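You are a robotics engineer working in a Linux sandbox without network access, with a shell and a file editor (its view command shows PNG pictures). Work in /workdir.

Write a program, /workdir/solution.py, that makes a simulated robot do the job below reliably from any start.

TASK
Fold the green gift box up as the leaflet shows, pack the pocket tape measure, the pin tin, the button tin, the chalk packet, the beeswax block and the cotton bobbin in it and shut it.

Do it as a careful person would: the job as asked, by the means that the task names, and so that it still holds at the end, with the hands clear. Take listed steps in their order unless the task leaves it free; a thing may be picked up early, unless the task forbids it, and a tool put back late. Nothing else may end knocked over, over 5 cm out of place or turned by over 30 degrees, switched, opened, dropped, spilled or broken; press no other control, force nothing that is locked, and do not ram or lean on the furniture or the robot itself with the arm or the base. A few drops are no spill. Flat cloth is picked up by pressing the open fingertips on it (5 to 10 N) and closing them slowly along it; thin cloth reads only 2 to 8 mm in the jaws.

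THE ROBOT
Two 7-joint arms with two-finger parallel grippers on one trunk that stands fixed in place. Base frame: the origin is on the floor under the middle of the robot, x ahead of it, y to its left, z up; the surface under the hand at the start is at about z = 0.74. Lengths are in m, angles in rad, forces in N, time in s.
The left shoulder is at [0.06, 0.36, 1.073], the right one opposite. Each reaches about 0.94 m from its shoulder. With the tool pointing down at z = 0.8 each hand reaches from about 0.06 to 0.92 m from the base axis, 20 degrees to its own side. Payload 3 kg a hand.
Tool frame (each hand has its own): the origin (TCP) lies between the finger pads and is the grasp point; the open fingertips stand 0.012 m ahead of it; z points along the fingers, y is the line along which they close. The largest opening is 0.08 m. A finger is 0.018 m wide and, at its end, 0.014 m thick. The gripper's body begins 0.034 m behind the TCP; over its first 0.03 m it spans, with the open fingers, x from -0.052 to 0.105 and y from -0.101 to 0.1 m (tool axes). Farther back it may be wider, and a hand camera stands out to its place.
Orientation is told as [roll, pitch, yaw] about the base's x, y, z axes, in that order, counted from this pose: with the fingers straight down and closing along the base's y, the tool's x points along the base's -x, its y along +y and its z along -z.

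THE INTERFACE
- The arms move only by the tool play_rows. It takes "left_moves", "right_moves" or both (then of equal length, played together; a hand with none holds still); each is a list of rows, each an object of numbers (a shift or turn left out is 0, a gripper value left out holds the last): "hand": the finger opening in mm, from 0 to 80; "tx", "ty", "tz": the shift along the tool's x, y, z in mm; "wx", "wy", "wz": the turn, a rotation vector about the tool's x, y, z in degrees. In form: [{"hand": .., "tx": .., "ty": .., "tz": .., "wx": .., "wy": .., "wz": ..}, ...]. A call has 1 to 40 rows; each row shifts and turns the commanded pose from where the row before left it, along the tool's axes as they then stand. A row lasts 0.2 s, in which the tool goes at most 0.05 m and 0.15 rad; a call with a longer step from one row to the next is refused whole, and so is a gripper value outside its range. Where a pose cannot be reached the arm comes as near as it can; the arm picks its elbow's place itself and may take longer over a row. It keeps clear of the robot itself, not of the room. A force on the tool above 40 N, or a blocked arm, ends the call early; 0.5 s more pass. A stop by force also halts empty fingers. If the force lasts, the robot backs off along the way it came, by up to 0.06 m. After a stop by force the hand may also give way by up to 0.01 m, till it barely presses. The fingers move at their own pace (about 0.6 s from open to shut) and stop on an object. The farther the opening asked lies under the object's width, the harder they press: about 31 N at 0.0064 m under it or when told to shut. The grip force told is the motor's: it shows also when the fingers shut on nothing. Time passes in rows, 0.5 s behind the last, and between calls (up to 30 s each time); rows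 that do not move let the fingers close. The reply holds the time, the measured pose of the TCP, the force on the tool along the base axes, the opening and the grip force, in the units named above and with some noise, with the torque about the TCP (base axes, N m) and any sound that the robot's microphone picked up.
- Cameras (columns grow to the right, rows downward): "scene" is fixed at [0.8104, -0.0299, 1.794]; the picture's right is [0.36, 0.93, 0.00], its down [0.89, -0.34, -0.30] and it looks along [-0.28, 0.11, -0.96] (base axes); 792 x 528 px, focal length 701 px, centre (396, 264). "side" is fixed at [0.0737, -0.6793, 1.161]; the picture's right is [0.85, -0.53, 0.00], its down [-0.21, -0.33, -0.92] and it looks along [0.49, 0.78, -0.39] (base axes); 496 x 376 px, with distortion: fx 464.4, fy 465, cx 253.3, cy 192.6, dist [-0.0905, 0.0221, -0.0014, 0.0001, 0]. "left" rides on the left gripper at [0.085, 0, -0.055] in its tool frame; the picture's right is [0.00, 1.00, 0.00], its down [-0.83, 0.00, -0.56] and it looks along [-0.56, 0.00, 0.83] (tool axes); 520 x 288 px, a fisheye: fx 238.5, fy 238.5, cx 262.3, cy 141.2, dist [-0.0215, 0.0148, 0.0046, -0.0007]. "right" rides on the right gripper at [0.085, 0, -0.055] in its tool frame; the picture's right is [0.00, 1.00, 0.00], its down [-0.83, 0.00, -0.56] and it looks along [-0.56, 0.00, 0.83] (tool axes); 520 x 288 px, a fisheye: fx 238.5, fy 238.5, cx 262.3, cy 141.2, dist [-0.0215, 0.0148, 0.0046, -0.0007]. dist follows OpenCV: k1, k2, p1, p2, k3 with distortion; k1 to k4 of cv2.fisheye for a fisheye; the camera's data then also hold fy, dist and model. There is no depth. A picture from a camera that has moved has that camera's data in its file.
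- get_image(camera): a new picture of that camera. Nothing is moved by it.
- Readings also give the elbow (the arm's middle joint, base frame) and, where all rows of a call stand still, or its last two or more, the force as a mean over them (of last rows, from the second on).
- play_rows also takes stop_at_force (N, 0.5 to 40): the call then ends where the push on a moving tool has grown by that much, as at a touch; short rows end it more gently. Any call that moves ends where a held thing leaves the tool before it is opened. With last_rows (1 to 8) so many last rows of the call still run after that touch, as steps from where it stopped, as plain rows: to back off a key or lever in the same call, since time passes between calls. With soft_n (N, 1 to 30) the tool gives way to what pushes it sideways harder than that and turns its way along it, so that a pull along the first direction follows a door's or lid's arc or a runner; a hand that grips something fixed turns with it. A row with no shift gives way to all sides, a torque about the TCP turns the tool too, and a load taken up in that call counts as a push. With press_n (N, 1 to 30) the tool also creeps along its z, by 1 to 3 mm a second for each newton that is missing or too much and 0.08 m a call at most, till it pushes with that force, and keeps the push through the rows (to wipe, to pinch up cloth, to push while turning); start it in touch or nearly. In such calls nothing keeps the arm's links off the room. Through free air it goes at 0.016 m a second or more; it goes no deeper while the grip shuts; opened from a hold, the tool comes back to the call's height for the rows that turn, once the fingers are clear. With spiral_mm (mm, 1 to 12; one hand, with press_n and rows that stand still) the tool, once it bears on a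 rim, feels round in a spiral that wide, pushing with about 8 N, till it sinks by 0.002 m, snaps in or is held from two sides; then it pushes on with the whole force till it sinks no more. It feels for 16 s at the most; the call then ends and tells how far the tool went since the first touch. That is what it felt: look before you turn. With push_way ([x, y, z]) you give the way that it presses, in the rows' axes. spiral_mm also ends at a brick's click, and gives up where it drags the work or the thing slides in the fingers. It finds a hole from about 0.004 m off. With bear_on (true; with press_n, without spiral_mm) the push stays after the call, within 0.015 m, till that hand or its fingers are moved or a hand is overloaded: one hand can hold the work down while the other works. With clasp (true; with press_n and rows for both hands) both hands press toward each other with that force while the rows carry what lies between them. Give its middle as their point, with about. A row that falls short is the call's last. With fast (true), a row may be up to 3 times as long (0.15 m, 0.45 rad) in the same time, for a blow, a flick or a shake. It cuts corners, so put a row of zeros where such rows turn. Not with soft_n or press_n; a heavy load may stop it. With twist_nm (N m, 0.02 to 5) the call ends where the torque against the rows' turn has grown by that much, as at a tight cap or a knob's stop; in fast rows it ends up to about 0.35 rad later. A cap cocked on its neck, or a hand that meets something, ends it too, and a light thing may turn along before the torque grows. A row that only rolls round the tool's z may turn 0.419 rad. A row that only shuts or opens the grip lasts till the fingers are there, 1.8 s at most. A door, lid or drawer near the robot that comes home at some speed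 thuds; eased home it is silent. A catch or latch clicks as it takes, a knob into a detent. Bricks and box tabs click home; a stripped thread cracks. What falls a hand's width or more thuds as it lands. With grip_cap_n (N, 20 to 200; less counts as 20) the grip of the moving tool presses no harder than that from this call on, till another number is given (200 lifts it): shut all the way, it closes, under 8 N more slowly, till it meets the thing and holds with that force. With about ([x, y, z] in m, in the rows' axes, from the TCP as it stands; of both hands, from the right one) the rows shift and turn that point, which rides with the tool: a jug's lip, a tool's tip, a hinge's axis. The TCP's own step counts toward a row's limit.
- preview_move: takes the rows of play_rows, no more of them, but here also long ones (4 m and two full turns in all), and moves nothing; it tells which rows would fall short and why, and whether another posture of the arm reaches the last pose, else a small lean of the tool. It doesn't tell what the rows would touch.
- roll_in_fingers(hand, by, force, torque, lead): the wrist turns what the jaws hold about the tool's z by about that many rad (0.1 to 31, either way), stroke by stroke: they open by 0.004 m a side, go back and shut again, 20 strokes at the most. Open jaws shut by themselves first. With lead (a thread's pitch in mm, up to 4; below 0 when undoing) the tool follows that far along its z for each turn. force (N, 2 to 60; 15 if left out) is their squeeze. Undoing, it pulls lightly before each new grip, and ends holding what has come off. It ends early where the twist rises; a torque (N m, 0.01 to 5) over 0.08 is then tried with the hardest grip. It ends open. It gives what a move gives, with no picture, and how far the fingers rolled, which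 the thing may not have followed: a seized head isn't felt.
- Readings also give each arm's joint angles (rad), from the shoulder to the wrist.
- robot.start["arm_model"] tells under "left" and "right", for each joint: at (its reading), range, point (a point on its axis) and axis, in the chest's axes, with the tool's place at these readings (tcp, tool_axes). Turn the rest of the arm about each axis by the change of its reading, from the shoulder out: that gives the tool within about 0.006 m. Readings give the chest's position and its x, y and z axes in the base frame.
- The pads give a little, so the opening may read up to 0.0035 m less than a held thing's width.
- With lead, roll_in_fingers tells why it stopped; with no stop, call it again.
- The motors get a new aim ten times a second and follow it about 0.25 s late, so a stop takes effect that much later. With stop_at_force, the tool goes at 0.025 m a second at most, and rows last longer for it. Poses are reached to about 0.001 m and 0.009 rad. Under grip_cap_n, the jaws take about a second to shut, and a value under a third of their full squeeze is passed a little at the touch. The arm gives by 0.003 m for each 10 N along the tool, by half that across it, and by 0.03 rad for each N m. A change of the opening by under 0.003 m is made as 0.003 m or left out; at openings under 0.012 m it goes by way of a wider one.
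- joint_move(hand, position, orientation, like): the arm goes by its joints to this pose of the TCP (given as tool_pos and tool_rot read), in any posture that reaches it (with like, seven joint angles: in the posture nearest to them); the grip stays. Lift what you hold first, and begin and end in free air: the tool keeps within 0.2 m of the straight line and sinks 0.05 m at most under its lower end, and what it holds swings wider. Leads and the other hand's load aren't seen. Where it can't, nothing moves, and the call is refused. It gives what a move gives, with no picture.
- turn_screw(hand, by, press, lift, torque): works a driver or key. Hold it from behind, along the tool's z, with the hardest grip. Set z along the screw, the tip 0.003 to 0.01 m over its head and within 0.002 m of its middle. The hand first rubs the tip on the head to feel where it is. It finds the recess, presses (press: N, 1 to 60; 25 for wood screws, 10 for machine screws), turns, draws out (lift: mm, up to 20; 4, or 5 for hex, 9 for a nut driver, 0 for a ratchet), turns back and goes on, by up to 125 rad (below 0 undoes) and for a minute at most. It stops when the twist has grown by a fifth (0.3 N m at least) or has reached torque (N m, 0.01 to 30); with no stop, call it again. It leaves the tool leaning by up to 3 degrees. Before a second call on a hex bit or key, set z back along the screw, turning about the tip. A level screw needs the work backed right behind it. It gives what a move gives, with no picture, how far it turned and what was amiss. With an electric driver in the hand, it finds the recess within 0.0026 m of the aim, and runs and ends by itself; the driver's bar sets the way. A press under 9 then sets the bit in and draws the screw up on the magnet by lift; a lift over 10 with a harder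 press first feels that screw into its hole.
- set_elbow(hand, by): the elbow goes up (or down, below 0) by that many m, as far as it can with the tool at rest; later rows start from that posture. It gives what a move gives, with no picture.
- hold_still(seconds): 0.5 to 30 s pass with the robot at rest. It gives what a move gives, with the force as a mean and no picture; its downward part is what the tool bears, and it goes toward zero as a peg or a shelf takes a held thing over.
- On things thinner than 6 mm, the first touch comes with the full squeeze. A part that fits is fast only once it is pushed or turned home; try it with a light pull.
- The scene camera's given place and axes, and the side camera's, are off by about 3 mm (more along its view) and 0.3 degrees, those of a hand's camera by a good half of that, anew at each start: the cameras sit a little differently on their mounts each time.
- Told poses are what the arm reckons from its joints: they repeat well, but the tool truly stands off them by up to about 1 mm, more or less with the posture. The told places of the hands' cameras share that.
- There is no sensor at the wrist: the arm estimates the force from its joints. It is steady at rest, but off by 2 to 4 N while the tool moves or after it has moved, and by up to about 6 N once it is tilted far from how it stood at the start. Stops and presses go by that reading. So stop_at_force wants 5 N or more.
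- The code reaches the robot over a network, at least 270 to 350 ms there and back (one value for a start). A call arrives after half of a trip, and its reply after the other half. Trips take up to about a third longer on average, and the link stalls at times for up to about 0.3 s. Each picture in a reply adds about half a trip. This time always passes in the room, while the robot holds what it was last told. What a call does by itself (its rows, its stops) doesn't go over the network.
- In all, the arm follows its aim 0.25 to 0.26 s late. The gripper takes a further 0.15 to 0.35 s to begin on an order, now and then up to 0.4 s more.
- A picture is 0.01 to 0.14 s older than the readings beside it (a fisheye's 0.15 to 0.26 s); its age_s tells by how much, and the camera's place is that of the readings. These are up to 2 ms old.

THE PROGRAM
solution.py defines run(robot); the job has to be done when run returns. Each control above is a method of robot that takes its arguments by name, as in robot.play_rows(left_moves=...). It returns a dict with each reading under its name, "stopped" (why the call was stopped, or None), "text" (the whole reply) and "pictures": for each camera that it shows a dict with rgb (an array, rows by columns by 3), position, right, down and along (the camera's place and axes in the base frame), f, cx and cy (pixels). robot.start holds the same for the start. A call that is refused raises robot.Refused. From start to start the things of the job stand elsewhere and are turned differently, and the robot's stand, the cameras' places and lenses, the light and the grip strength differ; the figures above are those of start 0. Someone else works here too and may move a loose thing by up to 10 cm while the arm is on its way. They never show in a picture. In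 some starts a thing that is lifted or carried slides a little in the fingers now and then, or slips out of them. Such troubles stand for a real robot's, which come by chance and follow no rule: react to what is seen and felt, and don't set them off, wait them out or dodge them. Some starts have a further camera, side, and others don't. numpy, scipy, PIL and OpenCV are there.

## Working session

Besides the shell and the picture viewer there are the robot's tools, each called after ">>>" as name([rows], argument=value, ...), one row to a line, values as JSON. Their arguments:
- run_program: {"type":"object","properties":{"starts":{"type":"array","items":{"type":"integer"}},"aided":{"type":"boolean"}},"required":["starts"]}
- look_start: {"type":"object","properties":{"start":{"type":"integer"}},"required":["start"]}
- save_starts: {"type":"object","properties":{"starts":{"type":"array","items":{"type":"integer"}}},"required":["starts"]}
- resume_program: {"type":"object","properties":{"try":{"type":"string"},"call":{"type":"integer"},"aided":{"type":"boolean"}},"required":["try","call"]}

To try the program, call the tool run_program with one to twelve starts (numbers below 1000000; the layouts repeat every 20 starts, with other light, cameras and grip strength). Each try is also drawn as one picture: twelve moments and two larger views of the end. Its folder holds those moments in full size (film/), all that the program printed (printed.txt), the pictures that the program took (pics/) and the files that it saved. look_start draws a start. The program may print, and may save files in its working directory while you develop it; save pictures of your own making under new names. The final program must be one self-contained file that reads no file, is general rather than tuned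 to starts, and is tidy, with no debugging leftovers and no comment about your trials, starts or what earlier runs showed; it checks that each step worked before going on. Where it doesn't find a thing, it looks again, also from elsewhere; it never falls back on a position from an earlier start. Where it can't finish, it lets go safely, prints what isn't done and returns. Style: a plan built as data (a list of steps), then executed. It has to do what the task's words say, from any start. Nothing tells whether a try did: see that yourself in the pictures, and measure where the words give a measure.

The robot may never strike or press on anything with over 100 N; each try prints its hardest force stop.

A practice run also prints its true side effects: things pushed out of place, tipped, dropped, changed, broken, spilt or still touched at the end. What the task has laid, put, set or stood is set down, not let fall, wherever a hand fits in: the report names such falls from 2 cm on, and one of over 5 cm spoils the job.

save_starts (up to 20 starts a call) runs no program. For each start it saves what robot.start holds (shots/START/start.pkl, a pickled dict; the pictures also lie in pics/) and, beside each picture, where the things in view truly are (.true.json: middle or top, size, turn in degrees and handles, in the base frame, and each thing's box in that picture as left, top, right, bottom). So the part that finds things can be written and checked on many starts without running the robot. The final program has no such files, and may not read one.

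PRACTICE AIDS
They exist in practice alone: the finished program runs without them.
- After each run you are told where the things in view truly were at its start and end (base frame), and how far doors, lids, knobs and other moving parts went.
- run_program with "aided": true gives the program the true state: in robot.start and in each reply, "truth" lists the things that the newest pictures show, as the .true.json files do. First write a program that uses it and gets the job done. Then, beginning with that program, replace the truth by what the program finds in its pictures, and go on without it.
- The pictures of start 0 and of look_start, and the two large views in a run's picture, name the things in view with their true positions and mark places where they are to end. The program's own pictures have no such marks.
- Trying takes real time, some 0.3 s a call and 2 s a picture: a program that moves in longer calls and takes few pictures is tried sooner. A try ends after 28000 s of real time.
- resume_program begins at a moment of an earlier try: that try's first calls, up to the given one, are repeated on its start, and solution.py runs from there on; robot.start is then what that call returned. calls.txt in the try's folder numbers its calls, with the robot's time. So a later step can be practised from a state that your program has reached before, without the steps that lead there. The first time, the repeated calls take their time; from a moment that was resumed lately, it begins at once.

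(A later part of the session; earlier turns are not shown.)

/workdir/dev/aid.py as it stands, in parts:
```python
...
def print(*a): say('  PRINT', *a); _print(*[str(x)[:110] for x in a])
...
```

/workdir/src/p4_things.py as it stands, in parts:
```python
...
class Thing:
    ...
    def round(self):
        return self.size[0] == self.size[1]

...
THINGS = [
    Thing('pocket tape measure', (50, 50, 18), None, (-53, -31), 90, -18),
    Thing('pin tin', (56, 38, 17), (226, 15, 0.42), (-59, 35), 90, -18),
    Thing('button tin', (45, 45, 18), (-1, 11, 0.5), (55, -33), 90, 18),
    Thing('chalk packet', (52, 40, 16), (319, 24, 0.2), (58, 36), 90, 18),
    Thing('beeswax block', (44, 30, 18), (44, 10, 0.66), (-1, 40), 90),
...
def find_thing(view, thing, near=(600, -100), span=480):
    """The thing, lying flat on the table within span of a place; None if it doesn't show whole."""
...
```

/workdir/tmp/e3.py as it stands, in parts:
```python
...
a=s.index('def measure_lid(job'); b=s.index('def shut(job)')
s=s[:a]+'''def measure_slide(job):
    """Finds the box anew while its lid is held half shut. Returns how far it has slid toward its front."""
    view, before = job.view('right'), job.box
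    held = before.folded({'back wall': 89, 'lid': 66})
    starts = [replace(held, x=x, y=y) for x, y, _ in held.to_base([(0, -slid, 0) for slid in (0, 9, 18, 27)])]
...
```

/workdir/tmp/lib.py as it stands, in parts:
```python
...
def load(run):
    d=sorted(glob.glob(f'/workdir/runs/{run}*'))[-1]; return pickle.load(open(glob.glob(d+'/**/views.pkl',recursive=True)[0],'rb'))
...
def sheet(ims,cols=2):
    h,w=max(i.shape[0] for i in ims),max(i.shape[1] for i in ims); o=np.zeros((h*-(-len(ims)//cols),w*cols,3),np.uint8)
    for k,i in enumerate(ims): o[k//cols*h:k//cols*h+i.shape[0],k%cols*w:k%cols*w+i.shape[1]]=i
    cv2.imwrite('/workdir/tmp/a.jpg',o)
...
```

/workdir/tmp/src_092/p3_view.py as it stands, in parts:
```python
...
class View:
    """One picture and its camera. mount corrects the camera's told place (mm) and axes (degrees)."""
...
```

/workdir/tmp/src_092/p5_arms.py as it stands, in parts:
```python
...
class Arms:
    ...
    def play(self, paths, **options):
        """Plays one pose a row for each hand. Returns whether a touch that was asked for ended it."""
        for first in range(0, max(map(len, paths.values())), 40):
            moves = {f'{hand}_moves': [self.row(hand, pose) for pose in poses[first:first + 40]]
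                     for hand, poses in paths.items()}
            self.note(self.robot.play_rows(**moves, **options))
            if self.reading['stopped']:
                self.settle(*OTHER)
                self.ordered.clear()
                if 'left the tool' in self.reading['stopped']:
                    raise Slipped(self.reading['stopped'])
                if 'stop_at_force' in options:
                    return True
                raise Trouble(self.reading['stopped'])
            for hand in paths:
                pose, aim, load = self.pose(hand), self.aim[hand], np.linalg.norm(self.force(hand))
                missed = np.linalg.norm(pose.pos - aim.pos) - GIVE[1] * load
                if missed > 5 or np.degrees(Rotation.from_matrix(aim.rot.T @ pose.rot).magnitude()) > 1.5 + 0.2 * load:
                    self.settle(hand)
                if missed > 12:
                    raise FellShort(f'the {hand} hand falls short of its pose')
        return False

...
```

View /workdir/runs/092_start500/film.png

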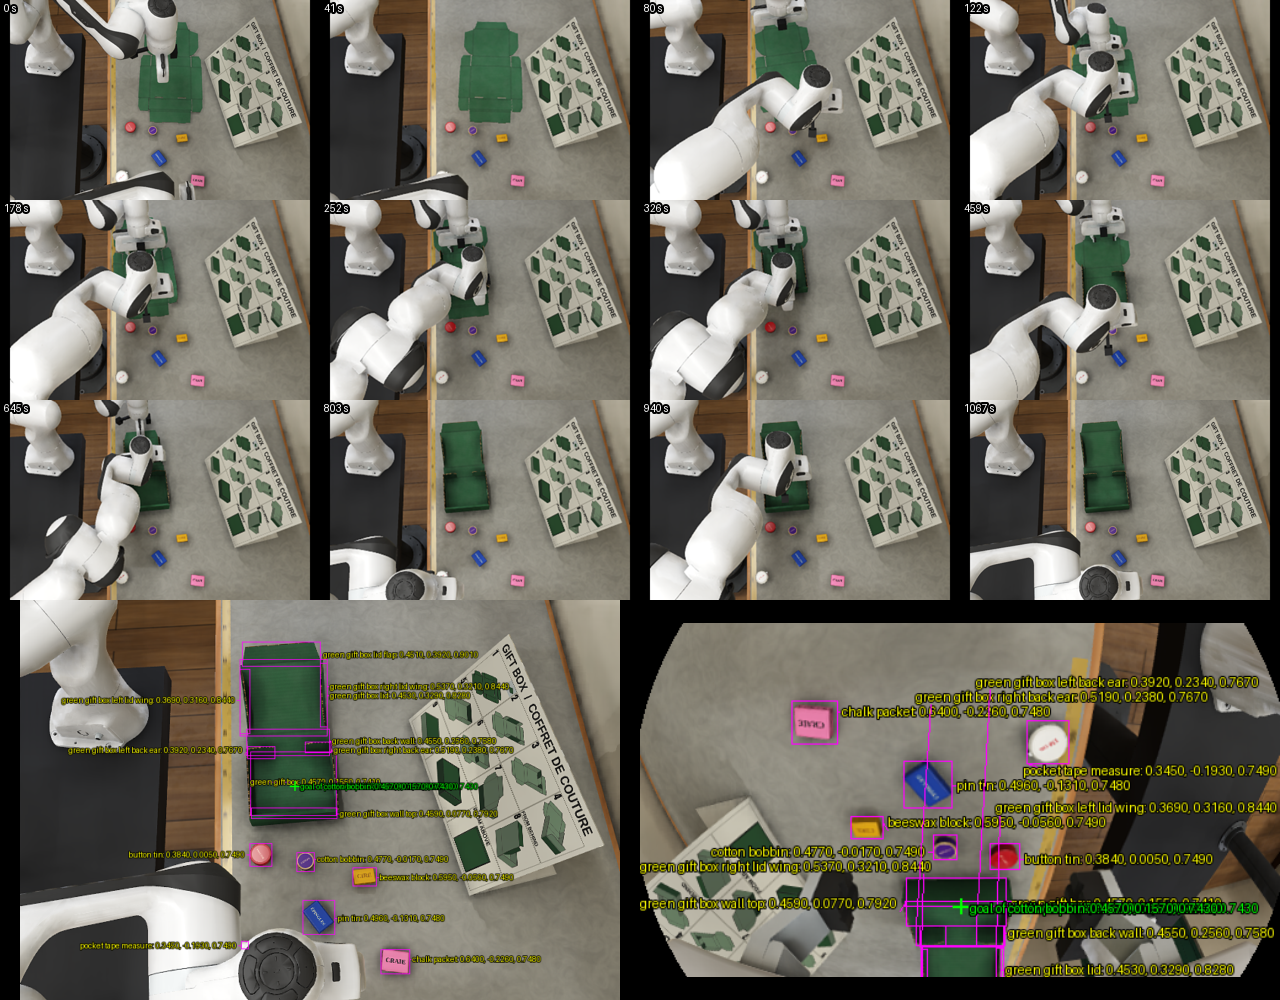

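```bash
cd /workdir; cat tmp/lib.py; python - <<'E'
import cv2,numpy as np
fs=['481','483','485','487','489','491']
ims=[cv2.imread(f'runs/092_start500/pics/{f}_right.png') for f in fs]
cv2.imwrite('tmp/a.jpg',np.vstack([np.hstack(ims[i:i+2]) for i in (0,2,4)]))
E
cat runs/092_start500/pics/483_right.json; cat src/p3_view.py | head -90
```

```text
import sys,json,pickle,time,glob
exec(''.join(open(f).read() for f in sorted(glob.glob('/workdir/src/p*.py')))+open('/workdir/dev/aid.py').read().split('class Spy')[0])
def load(run):
    d=sorted(glob.glob(f'/workdir/runs/{run}*'))[-1]; return pickle.load(open(glob.glob(d+'/**/views.pkl',recursive=True)[0],'rb'))
def mk(e,mount=None):
    p={**e['picture'],'rgb':cv2.imdecode(e['picture']['rgb'],1)}; m=mount if mount is not None else e['mount'] if e['mount'] is not None else np.zeros(6)
    v=View(p,m); v.free=np.unpackbits(e['free'])[:v.free.size].reshape(v.free.shape).copy(); return v
def draw(v,box=None,text='',k=1.5,box2=None):
    im=np.array(v.picture['rgb'])[:,:,::-1].astype(float); im=255*(im/255)**0.75; im[v.free==0]*=(0.7,0.7,1.0); im=cv2.resize(im.astype(np.uint8),None,fx=k,fy=k,interpolation=cv2.INTER_CUBIC)
    for b,c in ((box,(0,0,255)),(box2,(255,255,0))):
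        if b:
            n,p,w=silhouette(v,b)
            for u in v.project(b.place(n,p)): cv2.circle(im,tuple(np.int32(((u+0.5)*k-0.5)*16)),14,c,-1,8,4)
    cv2.putText(im,text,(5,18),0,0.6,(0,255,255),2); return im
def sheet(ims,cols=2):
    h,w=max(i.shape[0] for i in ims),max(i.shape[1] for i in ims); o=np.zeros((h*-(-len(ims)//cols),w*cols,3),np.uint8)
    for k,i in enumerate(ims): o[k//cols*h:k//cols*h+i.shape[0],k%cols*w:k%cols*w+i.shape[1]]=i
    cv2.imwrite('/workdir/tmp/a.jpg',o)
def diff(box, t):
    d = t.to_box((box.x, box.y, TABLE))
    return f'd{d[0]:.1f},{d[1]:.1f},{box.yaw - t.yaw:.1f} ' + ' '.join(f"{AB[k]}{box.fold.get(k, 0):.0f}/{a:.0f}" for k, a in t.fold.items() if abs(a) > 3 or abs(box.fold.get(k, 0)) > 3)
{"position": [0.3384, -0.2319, 0.9219], "right": [-0.9973, 0.073, 0.0014], "down": [0.0614, 0.8278, 0.5578], "along": [0.0396, 0.5563, -0.83], "f": 238.5, "cx": 262.3, "cy": 141.2, "fy": 238.5, "dist": [-0.0215, 0.0148, 0.0046, -0.0007], "model": "fisheye", "age_s": 0.249}# ---------------------------------------------------------------- pictures

class View:
    """One picture and its camera. mount corrects the camera's told place (mm) and axes (degrees)."""

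    def __init__(self, picture, mount=np.zeros(6)):
        self.picture = picture
        rgb = cv2.GaussianBlur(np.asarray(picture['rgb'], np.float32), (0, 0), 0.7)
        grey = (np.ptp(rgb, axis=2) < 0.25 * rgb.max(2)) & (rgb.max(2) > 60)
        table = np.median(rgb[grey], 0) if grey.sum() > 1000 else np.float32(128)
        red, green, blue = np.moveaxis(rgb * 128 / table, 2, 0)
        self.hsv = cv2.cvtColor(rgb / table, cv2.COLOR_RGB2HSV)
        self.green = green - (red + blue) / 2
        self.greenness = (green - np.maximum(red, blue)) / (green + 8)
        self.is_card = np.clip((self.greenness - 0.08) / 0.12, 0, 1)
        self.free = 1 - cv2.dilate((rgb.max(2) < 6).astype(np.uint8), np.ones((5, 5)))
        self.remount(mount)

    def remount(self, mount):
        told = np.array([self.picture[k] for k in ('right', 'down', 'along')], float)
        self.eye = 1000 * np.asarray(self.picture['position']) + mount[:3] @ told
        self.axes = turn(mount[3:], 1) @ told

    def project(self, points):
        p = self.picture
        x, y, z = np.moveaxis((np.asarray(points, float) - self.eye) @ self.axes.T, -1, 0)
        if p.get('model') == 'fisheye':
            r = np.hypot(x, y) + 1e-9
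            angle = np.minimum(np.arctan2(r, z), 1.5)
            scale = angle * np.polyval([*p['dist'][::-1], 1], angle ** 2) / r
            u, v = x * scale, y * scale
        else:
            u, v = x / np.maximum(z, 1), y / np.maximum(z, 1)
            if 'dist' in p:
                k1, k2, p1, p2, k3 = p['dist']
                r2 = np.minimum(u * u + v * v, 1.5)
                scale = np.polyval([k3, k2, k1, 1], r2)
                u, v = (u * scale + 2 * p1 * u * v + p2 * (r2 + 2 * u * u),
                        v * scale + p1 * (r2 + 2 * v * v) + 2 * p2 * u * v)
        return np.stack([p['f'] * u + p['cx'], p.get('fy', p['f']) * v + p['cy']], -1)

    @staticmethod
    def sample(image, pixels, outside=0):
        return map_coordinates(image, [pixels[..., 1], pixels[..., 0]], float, order=1, cval=outside)

    def shows(self, pixels):
        return self.sample(self.free, pixels) > 0.99

    def hide(self, corners):
        """Marks what lies behind the convex body with these corners as not seen."""
        corners = np.asarray(corners)
        steps = np.linspace(0, 1, 7)[:, None, None, None]
        points = (corners[:, None] * steps + corners * (1 - steps)).reshape(-1, 3)
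        points = points[(points - self.eye) @ self.axes[2] > 5]
        if len(points) > 2:
            hull = cv2.convexHull(np.clip(self.project(points), -3000, 3000).astype(np.int32))
            cv2.fillConvexPoly(self.free, hull, 0)

    def coloured(self, hue, spread, saturation):
        return (abs(wrap(self.hsv[..., 0] - hue)) < spread) & (self.hsv[..., 1] > saturation) & (self.hsv[..., 2] > 0.12)

    def marks(self, mask, points):
        """Which of the points show in the picture within the mask."""
        return self.sample(np.float32(mask) * self.free, self.project(points)) > 0.5


def level_grid(x0, x1, y0, y1, z, step):
    xs, ys = np.meshgrid(np.arange(x0, x1, step), np.arange(y0, y1, step), indexing='ij')
    return np.stack([xs, ys, np.full(xs.shape, z)], -1).astype(float)


# ---------------------------------------------------------------- finding the box

def rim_pixels(view, box, names, points, ways):
    """Pixels of rim points, and the unit normals that lead out of their panels in the picture."""
    pixels = view.project(box.place(names, points))
    along = view.project(box.place(names, points + np.cross(EZ, ways))) - pixels
    out = view.project(box.place(names, points + ways)) - pixels
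    normals = along[:, ::-1] * (1, -1) / (np.linalg.norm(along, axis=1, keepdims=True) + 1e-9)
    return pixels, normals * np.sign((normals * out).sum(1))[:, None]


def silhouette(view, box):
    """The rim points at which the card ends against what lies behind the box."""
    names, points, ways = box.rim(view.eye)
    pixels, normals = rim_pixels(view, box, names, points, ways)
    rays = box.place(names, points) - view.eye
    across = np.cross(box.place(names, points + np.cross(EZ, ways)) - view.eye - rays, rays)
    across *= (np.linalg.norm(rays, axis=1) / view.picture['f'] / np.linalg.norm(across, axis=1))[:, None]
    across *= np.sign(((view.project(view.eye + rays + across) - pixels) * normals).sum(1))[:, None]
```

View /workdir/tmp/a.jpg

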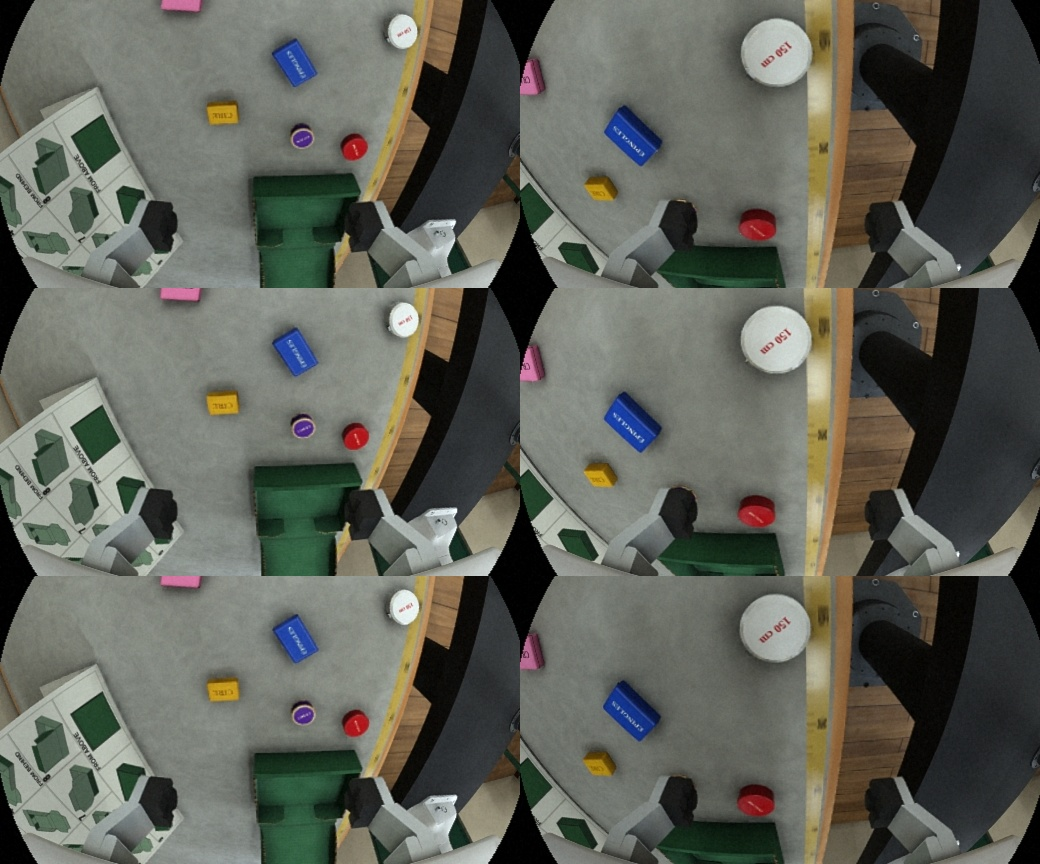

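```bash
cd /workdir; cat > tmp/w1.py <<'E'
exec(open('tmp/lib.py').read())
from PIL import Image
def pic(run,f):
    p=json.load(open(f'runs/{run}/pics/{f}.json')); p['rgb']=np.array(Image.open(f'runs/{run}/pics/{f}.png').convert('RGB')); return p
if __name__=='__main__':
    ims=[]
    for f in ('483_right','487_right','481_right'):
        v=View(pic('092_start500',f))
        around = cv2.medianBlur(np.uint8(np.clip(80 * v.hsv[..., 2], 0, 255)), 151) / 80
        mask = (v.hsv[..., 1] < 0.25) & (v.hsv[..., 2] > 1.3 * np.maximum(around, 0.7))
        print(find_thing(v,THINGS[0],(345,-193),160))
        ims+= [v.picture['rgb'][:,:,::-1], np.dstack([mask*255,np.clip(v.hsv[...,2]*100,0,255),np.clip(v.hsv[...,1]*255,0,255)]).astype(np.uint8)]
        print(v.hsv[50,225:310:3].round(2).T)
    sheet(ims)
E
python tmp/w1.py
```

```text
None
[[2.4885e+02 2.4594e+02 2.3228e+02 2.3494e+02 2.4279e+02 2.4072e+02
  2.4106e+02 2.4164e+02 2.3125e+02 2.3929e+02 3.3386e+02 3.5150e+02
  3.5271e+02 3.4828e+02 3.4431e+02 2.6366e+02 2.2807e+02 2.3481e+02
  2.3095e+02 2.2793e+02 2.3335e+02 2.2632e+02 3.4990e+01 4.1550e+01
  4.2630e+01 4.1460e+01 4.0360e+01 4.1630e+01 4.1800e+01]
 [2.0000e-02 2.0000e-02 4.0000e-02 4.0000e-02 4.0000e-02 4.0000e-02
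  3.0000e-02 5.0000e-02 5.0000e-02 5.0000e-02 1.1000e-01 3.5000e-01
  3.7000e-01 2.4000e-01 2.0000e-01 6.0000e-02 6.0000e-02 6.0000e-02
  6.0000e-02 6.0000e-02 4.0000e-02 6.0000e-02 7.0000e-02 5.7000e-01
  6.1000e-01 6.1000e-01 6.1000e-01 5.8000e-01 5.5000e-01]
 [1.4600e+00 1.4800e+00 1.5500e+00 1.5700e+00 1.5500e+00 1.5800e+00
  1.5700e+00 1.6400e+00 1.6600e+00 1.6700e+00 1.5600e+00 1.3400e+00
  1.3700e+00 1.5100e+00 1.4300e+00 1.7400e+00 1.7400e+00 1.7400e+00
  1.7300e+00 1.6900e+00 1.6700e+00 1.5700e+00 1.2300e+00 9.0000e-01
  1.0100e+00 9.8000e-01 9.3000e-01 1.1000e+00 1.1200e+00]]
None
[[2.4517e+02 2.4195e+02 2.2957e+02 2.4369e+02 2.3675e+02 2.3042e+02
  2.3609e+02 2.3029e+02 2.3488e+02 2.3772e+02 3.4758e+02 3.5432e+02
  3.5005e+02 3.4951e+02 3.3327e+02 2.3581e+02 2.3767e+02 2.3219e+02
  2.2794e+02 2.2702e+02 2.4083e+02 2.2380e+02 4.1090e+01 4.2010e+01
  4.2200e+01 4.2140e+01 4.0910e+01 4.1760e+01 4.1630e+01]
 [3.0000e-02 2.0000e-02 4.0000e-02 4.0000e-02 5.0000e-02 5.0000e-02
  5.0000e-02 5.0000e-02 6.0000e-02 5.0000e-02 2.4000e-01 3.9000e-01
  2.7000e-01 2.7000e-01 1.0000e-01 6.0000e-02 6.0000e-02 7.0000e-02
  6.0000e-02 5.0000e-02 5.0000e-02 6.0000e-02 1.7000e-01 6.0000e-01
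  6.0000e-01 5.9000e-01 6.0000e-01 5.8000e-01 5.0000e-01]
 [1.5100e+00 1.5000e+00 1.5500e+00 1.5900e+00 1.6000e+00 1.6100e+00
  1.6300e+00 1.6400e+00 1.7000e+00 1.7000e+00 1.3700e+00 1.3400e+00
  1.5900e+00 1.3900e+00 1.5800e+00 1.7600e+00 1.7600e+00 1.7600e+00
  1.7400e+00 1.7000e+00 1.6900e+00 1.5700e+00 1.0900e+00 9.5000e-01
  1.0300e+00 1.0200e+00 1.0300e+00 1.1200e+00 1.2100e+00]]
Sighting(middle=array([ 342.91842651, -193.55807495]), yaw=np.float64(50.194427490234375), misfit=np.float64(0.1446613162108388))
[[1.8915e+02 2.1875e+02 2.2343e+02 2.4822e+02 2.2604e+02 2.1878e+02
  1.8497e+02 1.9902e+02 2.0985e+02 2.3135e+02 2.3590e+02 1.8669e+02
  1.9602e+02 2.3670e+02 2.1180e+02 2.2376e+02 2.2491e+02 2.2807e+02
  2.2737e+02 2.2696e+02 2.2608e+02 2.2400e+02 2.2452e+02 2.2607e+02
  2.2634e+02 2.2702e+02 2.2620e+02 2.2929e+02 2.2026e+02]
 [2.0000e-02 1.0000e-02 3.0000e-02 1.0000e-02 1.0000e-02 2.0000e-02
  2.0000e-02 1.0000e-02 1.0000e-02 2.0000e-02 1.0000e-02 1.0000e-02
  2.0000e-02 2.0000e-02 3.0000e-02 5.0000e-02 2.1000e-01 6.1000e-01
  7.8000e-01 7.4000e-01 7.5000e-01 6.8000e-01 7.9000e-01 8.0000e-01
  8.1000e-01 7.2000e-01 5.9000e-01 1.2000e-01 4.0000e-02]
 [1.0400e+00 1.0700e+00 1.0700e+00 1.0700e+00 1.0700e+00 1.0100e+00
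  1.0400e+00 1.0300e+00 1.0300e+00 1.0600e+00 1.0500e+00 1.0300e+00
  1.0000e+00 9.3000e-01 8.9000e-01 8.1000e-01 7.4000e-01 6.8000e-01
  9.0000e-01 1.2300e+00 1.3500e+00 1.3800e+00 1.3000e+00 1.3500e+00
  1.3500e+00 1.3900e+00 1.0800e+00 8.4000e-01 8.1000e-01]]
```

View /workdir/tmp/a.jpg

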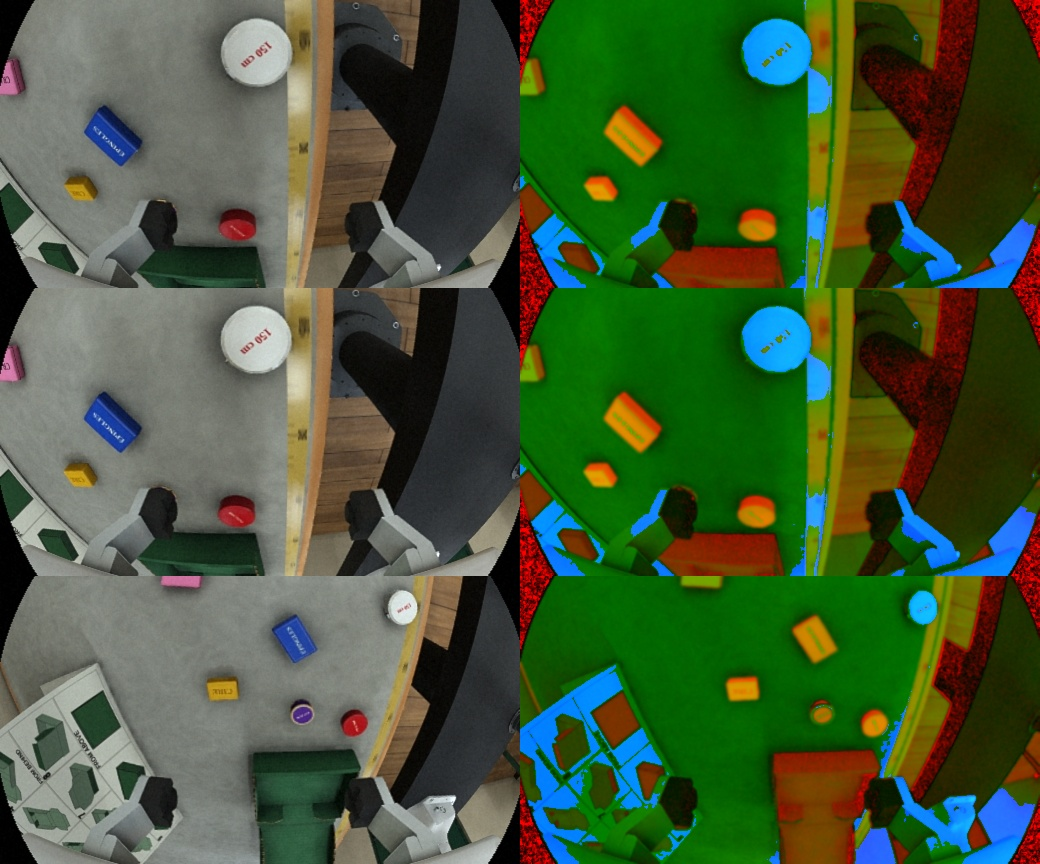

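```bash
cd /workdir; ls runs/092_start506/pics | grep png | tr '\n' ' '; echo; ls runs/092_start503/pics | grep png | tr '\n' ' '; echo; ls runs/092_start503/film; ls runs/092_start506/film; cat dev/aid.py; cat mk.py
```

```text
000_left.png 000_right.png 000_scene.png 000_side.png 001_left.png 004_left.png 006_left.png 009_left.png 013_right.png 015_right.png 018_right.png 020_right.png 023_right.png 030_left.png 043_left.png 050_left.png 056_right.png 069_right.png 081_right.png 087_left.png 092_right.png 101_right.png 110_right.png 118_right.png 125_right.png 128_right.png 136_right.png 153_right.png 172_right.png 190_right.png 214_left.png 217_left.png 219_left.png 224_right.png 241_right.png 259_right.png 277_right.png 303_left.png 308_right.png 325_right.png 342_right.png 359_right.png 384_left.png 386_left.png 388_left.png 393_right.png 410_right.png 427_right.png 444_right.png 469_left.png 471_left.png 473_left.png 478_right.png 495_right.png 511_right.png 528_right.png 
000_left.png 000_right.png 000_scene.png 000_side.png 001_left.png 004_left.png 006_left.png 009_left.png 013_right.png 015_right.png 018_right.png 020_right.png 023_right.png 030_left.png 043_left.png 045_left.png 048_left.png 052_left.png 064_left.png 068_left.png 078_left.png 084_left.png 090_right.png 102_right.png 113_right.png 121_right.png 127_left.png 133_right.png 141_right.png 149_right.png 157_right.png 164_right.png 167_right.png 175_right.png 202_right.png 221_left.png 227_right.png 246_left.png 251_right.png 269_left.png 275_right.png 292_left.png 297_right.png 
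00_0s.png
01_28s.png
02_59s.png
03_83s.png
04_110s.png
05_141s.png
06_193s.png
07_247s.png
08_316s.png
09_394s.png
10_518s.png
11_630s.png
00_0s.png
01_41s.png
02_79s.png
03_137s.png
04_204s.png
05_297s.png
06_413s.png
07_570s.png
08_744s.png
09_921s.png
10_1080s.png
11_1213s.png


# ---- development only
import pickle, re
SHORT = {'near side': 'left side', 'far side': 'right side', 'near front ear': 'left front ear', 'far front ear': 'right front ear',
         'near back ear': 'left back ear', 'far back ear': 'right back ear', 'front wall': 'front wall', 'wall top': 'wall top',
         'inner wall': 'inner wall', 'back wall': 'back wall', 'lid': 'lid', 'near wing': 'left lid wing', 'far wing': 'right lid wing', 'flap': 'lid flap'}
AB = {'near side': 'ns', 'far side': 'fs', 'near front ear': 'nfe', 'far front ear': 'ffe', 'near back ear': 'nbe', 'far back ear': 'fbe',
      'front wall': 'F', 'wall top': 'T', 'inner wall': 'I', 'back wall': 'B', 'lid': 'L', 'near wing': 'nw', 'far wing': 'fw', 'flap': 'fl'}
LOG, LINES, TRACE, JOB = [], [], [], []
def say(*a):
    LINES.append(' '.join(map(str, a))); open('log.txt', 'w').write('\n'.join(LINES) + '\n')
def true_box(truth):
    t = {x['name']: x for x in truth or ()}; b = t.get('green gift box')
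    if not b: return None
    box = Box(b['centre'][0] * 1000, b['centre'][1] * 1000, b['yaw'], {k: t['green gift box ' + v]['now'] for k, v in SHORT.items() if 'green gift box ' + v in t})
    if 'lid' in box.fold and 'back wall' not in box.fold:
        p = box.to_box(np.array(t['green gift box lid']['pivot']) * 1000); box.fold['back wall'] = float(np.degrees(np.arctan2(p[2] - 1.5, p[1] - 81.7)))
    return box
class Spy:
    def __init__(s, r): s.r = r; s.start = r.start; s.Refused = getattr(r, 'Refused', RuntimeError); s.truth = r.start.get('truth'); s.n = 0
    def __getattr__(s, k):
        def call(**kw):
            s.n += 1; o = getattr(s.r, k)(**kw); s.truth = o.get('truth')
            m = [l[:200] for l in o['text'].split('\n') if l and not re.match(r'(time|left_|right_|right joints|left joints|chest|stops so far|hardest press|stopped in)', l) and k != 'get_image']
            if o.get('stopped') or m: say('  !', s.n, re.sub(r'\(the readings.*','',(o.get('stopped') or ''))[:150], *m)
            if k != 'get_image':
                t = true_box(s.truth) if s.truth else None
                TRACE.append(f"{s.n} t{o['time']:.0f} " + (f'{t.x:.0f},{t.y:.0f} ' + ' '.join(f'{AB[n]}{a:.0f}' for n, a in t.fold.items() if abs(a) > 3) if t else '') + ' ' + ' '.join(
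                    f"{h[0].upper()}[{','.join(f'{v:.0f}' for v in JOB[0].box.to_box(np.array(o[h + '_tool_pos']) * 1000))}]F{','.join(f'{v:.0f}' for v in JOB[0].box.axes.T @ o[h + '_force'])}w{1000 * o[h + '_grip_width']:.0f}e{np.linalg.norm(np.array(o[h + '_tool_pos']) * 1000 - JOB[0].arms.aim[h].pos):.0f}" for h in OTHER if JOB[0].box) + ' J' + '/'.join(','.join(f'{v:.2f}' for v in o[h + '_joint angles']) for h in OTHER))
            return o
        return call
_view, _look = Job.view, Job.look
def view(job, cam):
    v = _view(job, cam)
    LOG.append(dict(n=job.robot.n, cam=cam, picture={**v.picture, 'rgb': cv2.imencode('.png', np.asarray(v.picture['rgb']))[1]}, free=np.packbits(v.free), mount=job.mounts.get(cam),
                    prior=job.box and (job.box.x, job.box.y, job.box.yaw, dict(job.box.fold)), truth=job.robot.truth, changed=None))
    return v
def diff(box, t):
    d = t.to_box((box.x, box.y, TABLE))
    return f'd{d[0]:.1f},{d[1]:.1f},{box.yaw - t.yaw:.1f} ' + ' '.join(f"{AB[k]}{box.fold.get(k, 0):.0f}/{a:.0f}" for k, a in t.fold.items() if abs(a) > 3 or abs(box.fold.get(k, 0)) > 3)
def look(job, hand, *changed, **kw):
    ok = True
    try: v = _look(job, hand, *changed, **kw)
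    except Trouble:
        ok = False; v = None
        if not USE_TRUTH: say('  look', job.robot.n, 'FAILED', changed); LOG[-1]['changed'] = changed; raise
    LOG[-1]['changed'] = changed; t = true_box(job.robot.truth)
    if t:
        say('  look', job.robot.n, hand[0], [AB[c] for c in changed], '' if ok else 'FAILED', diff(job.box, t))
        if USE_TRUTH:
            near = ok and np.hypot(t.x - job.box.x, t.y - job.box.y) < 3
            job.box = (job.box if near else replace(job.box, x=t.x, y=t.y, yaw=t.yaw)).folded({k: a for k, a in t.fold.items() if abs(a) > 3 or k in job.box.fold})
    else: say('  look', job.robot.n, hand[0], f'{job.box.x:.0f},{job.box.y:.0f},{job.box.yaw:.1f}', *[f'{AB[k]}{a:.0f}' for k, a in job.box.fold.items()])
    return v
Job.view, Job.look = view, look
_ms = measure_slide
def measure_slide(job):
    slid = _ms(job); t = true_box(job.robot.truth)
    say('  slide', job.robot.n, f'{slid:.1f}', diff(job.box, t) if t else ''); return slid
_ft = feel_table
def feel_table(job, hand, pose):
    h = _ft(job, hand, pose); say('  table', job.robot.n, f'{h:.1f} {job.arms.pose(hand).pos[2] - pose.pos[2]:.1f} F{job.arms.force(hand)[2]:.0f}'); return h
def dump(): pickle.dump(LOG, open('views.pkl', 'wb')); open('trace.txt', 'w').write('\n'.join(TRACE) + '\n')
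STATES = {}
_carry = carry_out
def plain(job):
    P = lambda p: (p.pos, p.rot)
    return dict(n=job.robot.n, box=job.box and (job.box.x, job.box.y, job.box.yaw, dict(job.box.fold)), mounts=dict(job.mounts), edge=job.edge, leaflet=job.leaflet,
                places={k: (s.middle, s.yaw, s.misfit) for k, s in job.places.items() if s}, aim={h: P(p) for h, p in job.arms.aim.items()},
                holding=job.holding and tuple(job.holding.__dict__.values()))
def carry_out(job, step, tries=5):
    k = PLAN.index(step); STATES[k] = plain(job); pickle.dump(STATES, open('states.pkl', 'wb'))
    say(k, step.what, 'call', job.robot.n, f"t{job.arms.reading['time']:.0f}", job.box and f'{job.box.x:.0f},{job.box.y:.0f},{job.box.yaw:.0f}')
    return _carry(job, step, tries)
_print = print
def print(*a): say('  PRINT', *a); _print(*[str(x)[:110] for x in a])
_find = find_thing
def find_thing(view, thing, near=(600, -100), span=480):
    s = _find(view, thing, near, span)
    if span < 200:
        t = next((x for x in LOG[-1]['truth'] or () if x['name'] == thing.name), None)
        say('  thing', thing.name, 'none' if not s else f"{s.middle.round()} m{s.misfit:.2f}", t and (np.round(np.array(t['centre']) * 1000), t['tilt'], s and round(wrap(s.yaw - t['yaw'], 180))))
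    return s
_play = Arms.play
INJ = {}
def play(arms, paths, **o):
    k = max(STATES, default=0)
    if k in INJ and 'left' in paths and JOB[0].holding:
        INJ[k] -= len(paths['left'])
        if INJ[k] < 0:
            n = max(1, len(paths['left']) + INJ.pop(k))
            _play(arms, {h: p[:n] for h, p in paths.items()}, **o)
            _play(arms, {'right': [arms.pose('right').shifted(EZ)]})
            arms.settle('left', 'right'); arms.ordered.clear()
            raise Trouble(f'test exception at call {JOB[0].robot.n} row {n}')
    return _play(arms, paths, **o)
Arms.play = play
def run(robot):
    job = Job(Spy(robot)); first = 0; JOB.append(job)
    if INJECT:
        rng = np.random.default_rng(int(np.asarray(robot.start['pictures']['scene']['rgb']).sum()))
        if rng.random() < 0.8: INJ[15] = int(rng.integers(55, 122))
        if rng.random() < 0.45: INJ[22] = int(rng.integers(20, 70))
        say('  inject', INJ)
    if RESUME:
        import base64
        first, st = pickle.loads(base64.b64decode(RESUME)); job.robot.n = st['n']; job.box = Box(*st['box']); job.mounts = st['mounts']; job.edge = st['edge']; job.leaflet = st['leaflet']
        job.places = {k: Sighting(*v) for k, v in st['places'].items()}; job.arms.aim = {h: Pose(*p) for h, p in st['aim'].items()}; job.holding = st['holding'] and Hold(*st['holding'])
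    try:
        for k, step in list(enumerate(PLAN))[first:STOP]:
            try: carry_out(job, step)
            except (Trouble, job.robot.Refused): print('Not done from', k, step.what); break
        else: print('done')
    finally: dump()
#!/usr/bin/env python
"""mk.py final | mk.py [T] [stop=N] [RUN STEP]"""
import sys,glob,pickle,base64,py_compile
a=sys.argv[1:]; s=''.join(open(f).read() for f in sorted(glob.glob('/workdir/src/p*.py')))
import re; s=re.sub(r'\n{4,}','\n\n\n',s)
if a!=['final']:
    stop=next((int(x[5:]) for x in a if x.startswith('stop=')),None); r=[x for x in a if x not in ('T','I') and not x.startswith('stop=')]; res=None
    if r:
        d=sorted(glob.glob(f'/workdir/runs/{r[0]}*'))[-1]; st=pickle.load(open(d+'/states.pkl','rb'))[int(r[1])]; res=base64.b64encode(pickle.dumps((int(r[1]),st))); print(d,'call',st['n'])
    s+=open('/workdir/dev/aid.py').read()+f"INJECT={'I' in a}\nUSE_TRUTH={'T' in a}\nSTOP={stop}\nRESUME={res!r}\n"
open('/workdir/solution.py','w').write(s); py_compile.compile('/workdir/solution.py',doraise=True)
```

View /workdir/runs/092_start506/film.png

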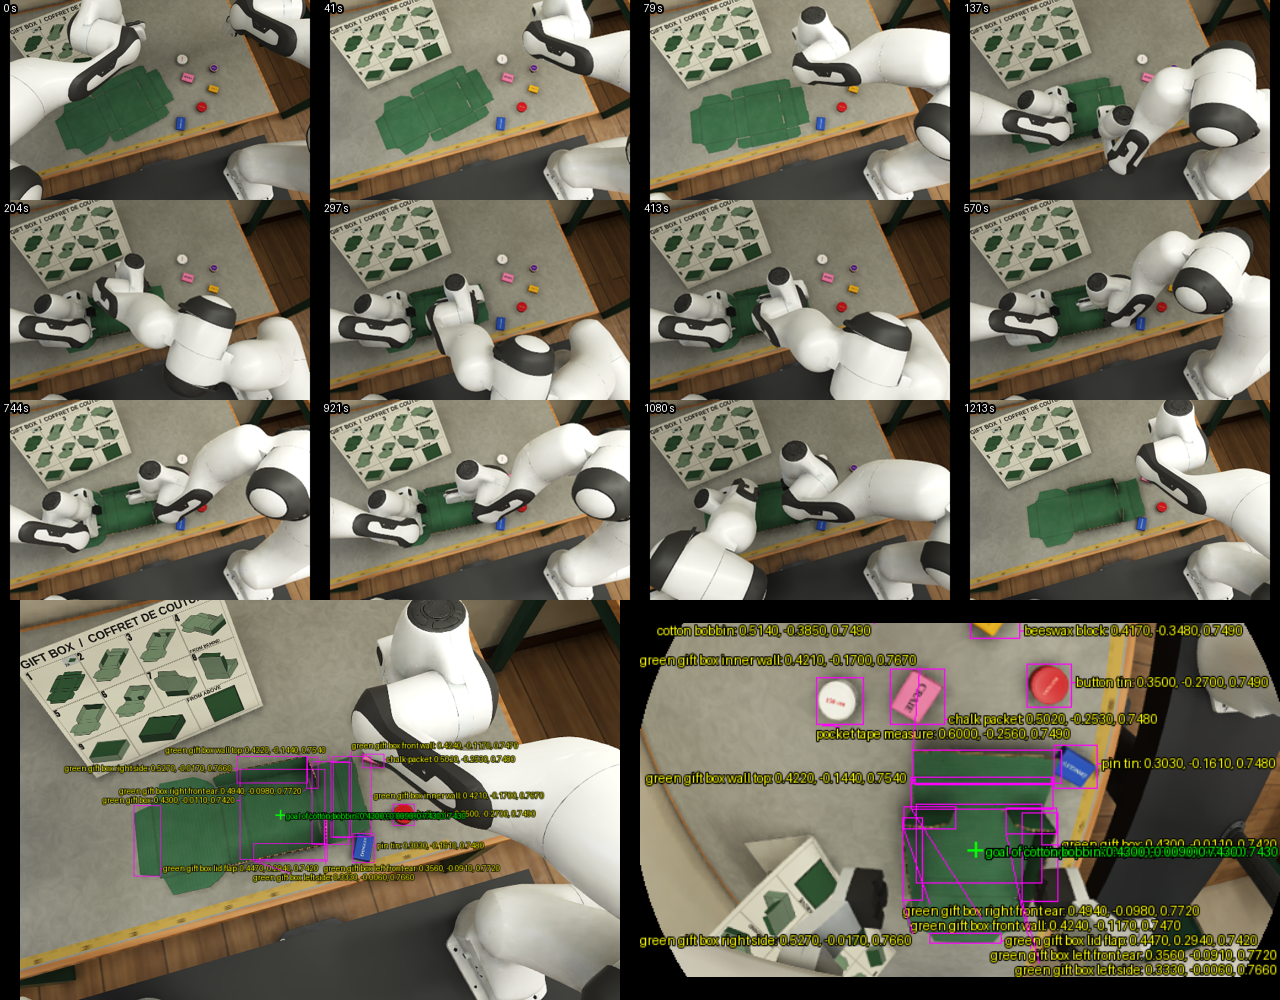

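```bash
cd /workdir; python - <<'E'
import cv2,numpy as np
def sh(run,fs,out):
    ims=[]
    for f in fs:
        im=cv2.imread(f'runs/{run}/pics/{f}_right.png'); cv2.putText(im,f,(5,20),0,0.6,(0,255,255),2); ims.append(im)
    while len(ims)%3: ims.append(ims[0]*0)
    cv2.imwrite(out,np.vstack([np.hstack(ims[i:i+3]) for i in range(0,len(ims),3)]))
sh('092_start506','125 128 136 153 172 190 224 241 259 277 308 325'.split(),'tmp/a.jpg')
sh('092_start503','157 164 167 175 202 227 251 275 297'.split(),'tmp/b.jpg')
E
sed -n 110,215p runs/092_start506/calls.txt | tr '\n' ';' | sed 's/play_rows/p/g; s/get_image/IMG/g'
```

```text
110 297.0 s p;111 298.5 s p;112 300.2 s p;113 305.9 s p;114 307.7 s hold_still;115 310.1 s p;116 311.8 s p;117 313.2 s p;118 314.3 s p;119 318.6 s p;120 318.9 s IMG;121 324.1 s p;122 327.4 s p;123 329.6 s p;124 331.7 s p;125 333.5 s p;126 337.5 s p;127 339.0 s p;128 340.6 s p;129 346.5 s p;130 348.3 s hold_still;131 350.0 s p;132 351.6 s p;133 353.1 s p;134 354.1 s p;135 355.2 s p;136 359.4 s p;137 359.8 s IMG;138 365.0 s p;139 368.4 s p;140 370.7 s p;141 372.7 s p;142 374.6 s p;143 378.6 s p;144 380.1 s p;145 381.7 s p;146 387.6 s p;147 389.5 s hold_still;148 391.3 s p;149 393.0 s p;150 394.4 s p;151 395.4 s p;152 399.7 s p;153 400.0 s IMG;154 405.2 s p;155 408.5 s p;156 410.7 s p;157 412.7 s p;158 414.6 s p;159 418.7 s p;160 420.1 s p;161 421.8 s p;162 427.5 s p;163 429.3 s hold_still;164 431.0 s p;165 432.6 s p;166 434.7 s p;167 436.2 s p;168 438.4 s p;169 439.8 s p;170 442.5 s p;171 445.1 s p;172 449.2 s p;173 451.4 s p;174 454.5 s p;175 454.8 s IMG;176 457.6 s p;177 457.9 s IMG;178 460.6 s p;179 461.0 s IMG;180 463.8 s p;181 465.2 s p;182 466.2 s p;183 468.2 s p;184 468.6 s IMG;185 473.9 s p;186 477.1 s p;187 479.4 s p;188 481.4 s p;189 483.2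 s p;190 487.2 s p;191 488.7 s p;192 490.1 s p;193 495.8 s p;194 497.6 s hold_still;195 499.3 s p;196 500.9 s p;197 502.4 s p;198 503.4 s p;199 507.7 s p;200 508.0 s IMG;201 513.2 s p;202 516.4 s p;203 518.7 s p;204 520.8 s p;205 522.7 s p;206 526.7 s p;207 528.2 s p;208 529.9 s p;209 535.7 s p;210 537.6 s hold_still;211 539.4 s p;212 541.1 s p;213 542.5 s p;214 543.6 s p;215 548.1 s p;
```

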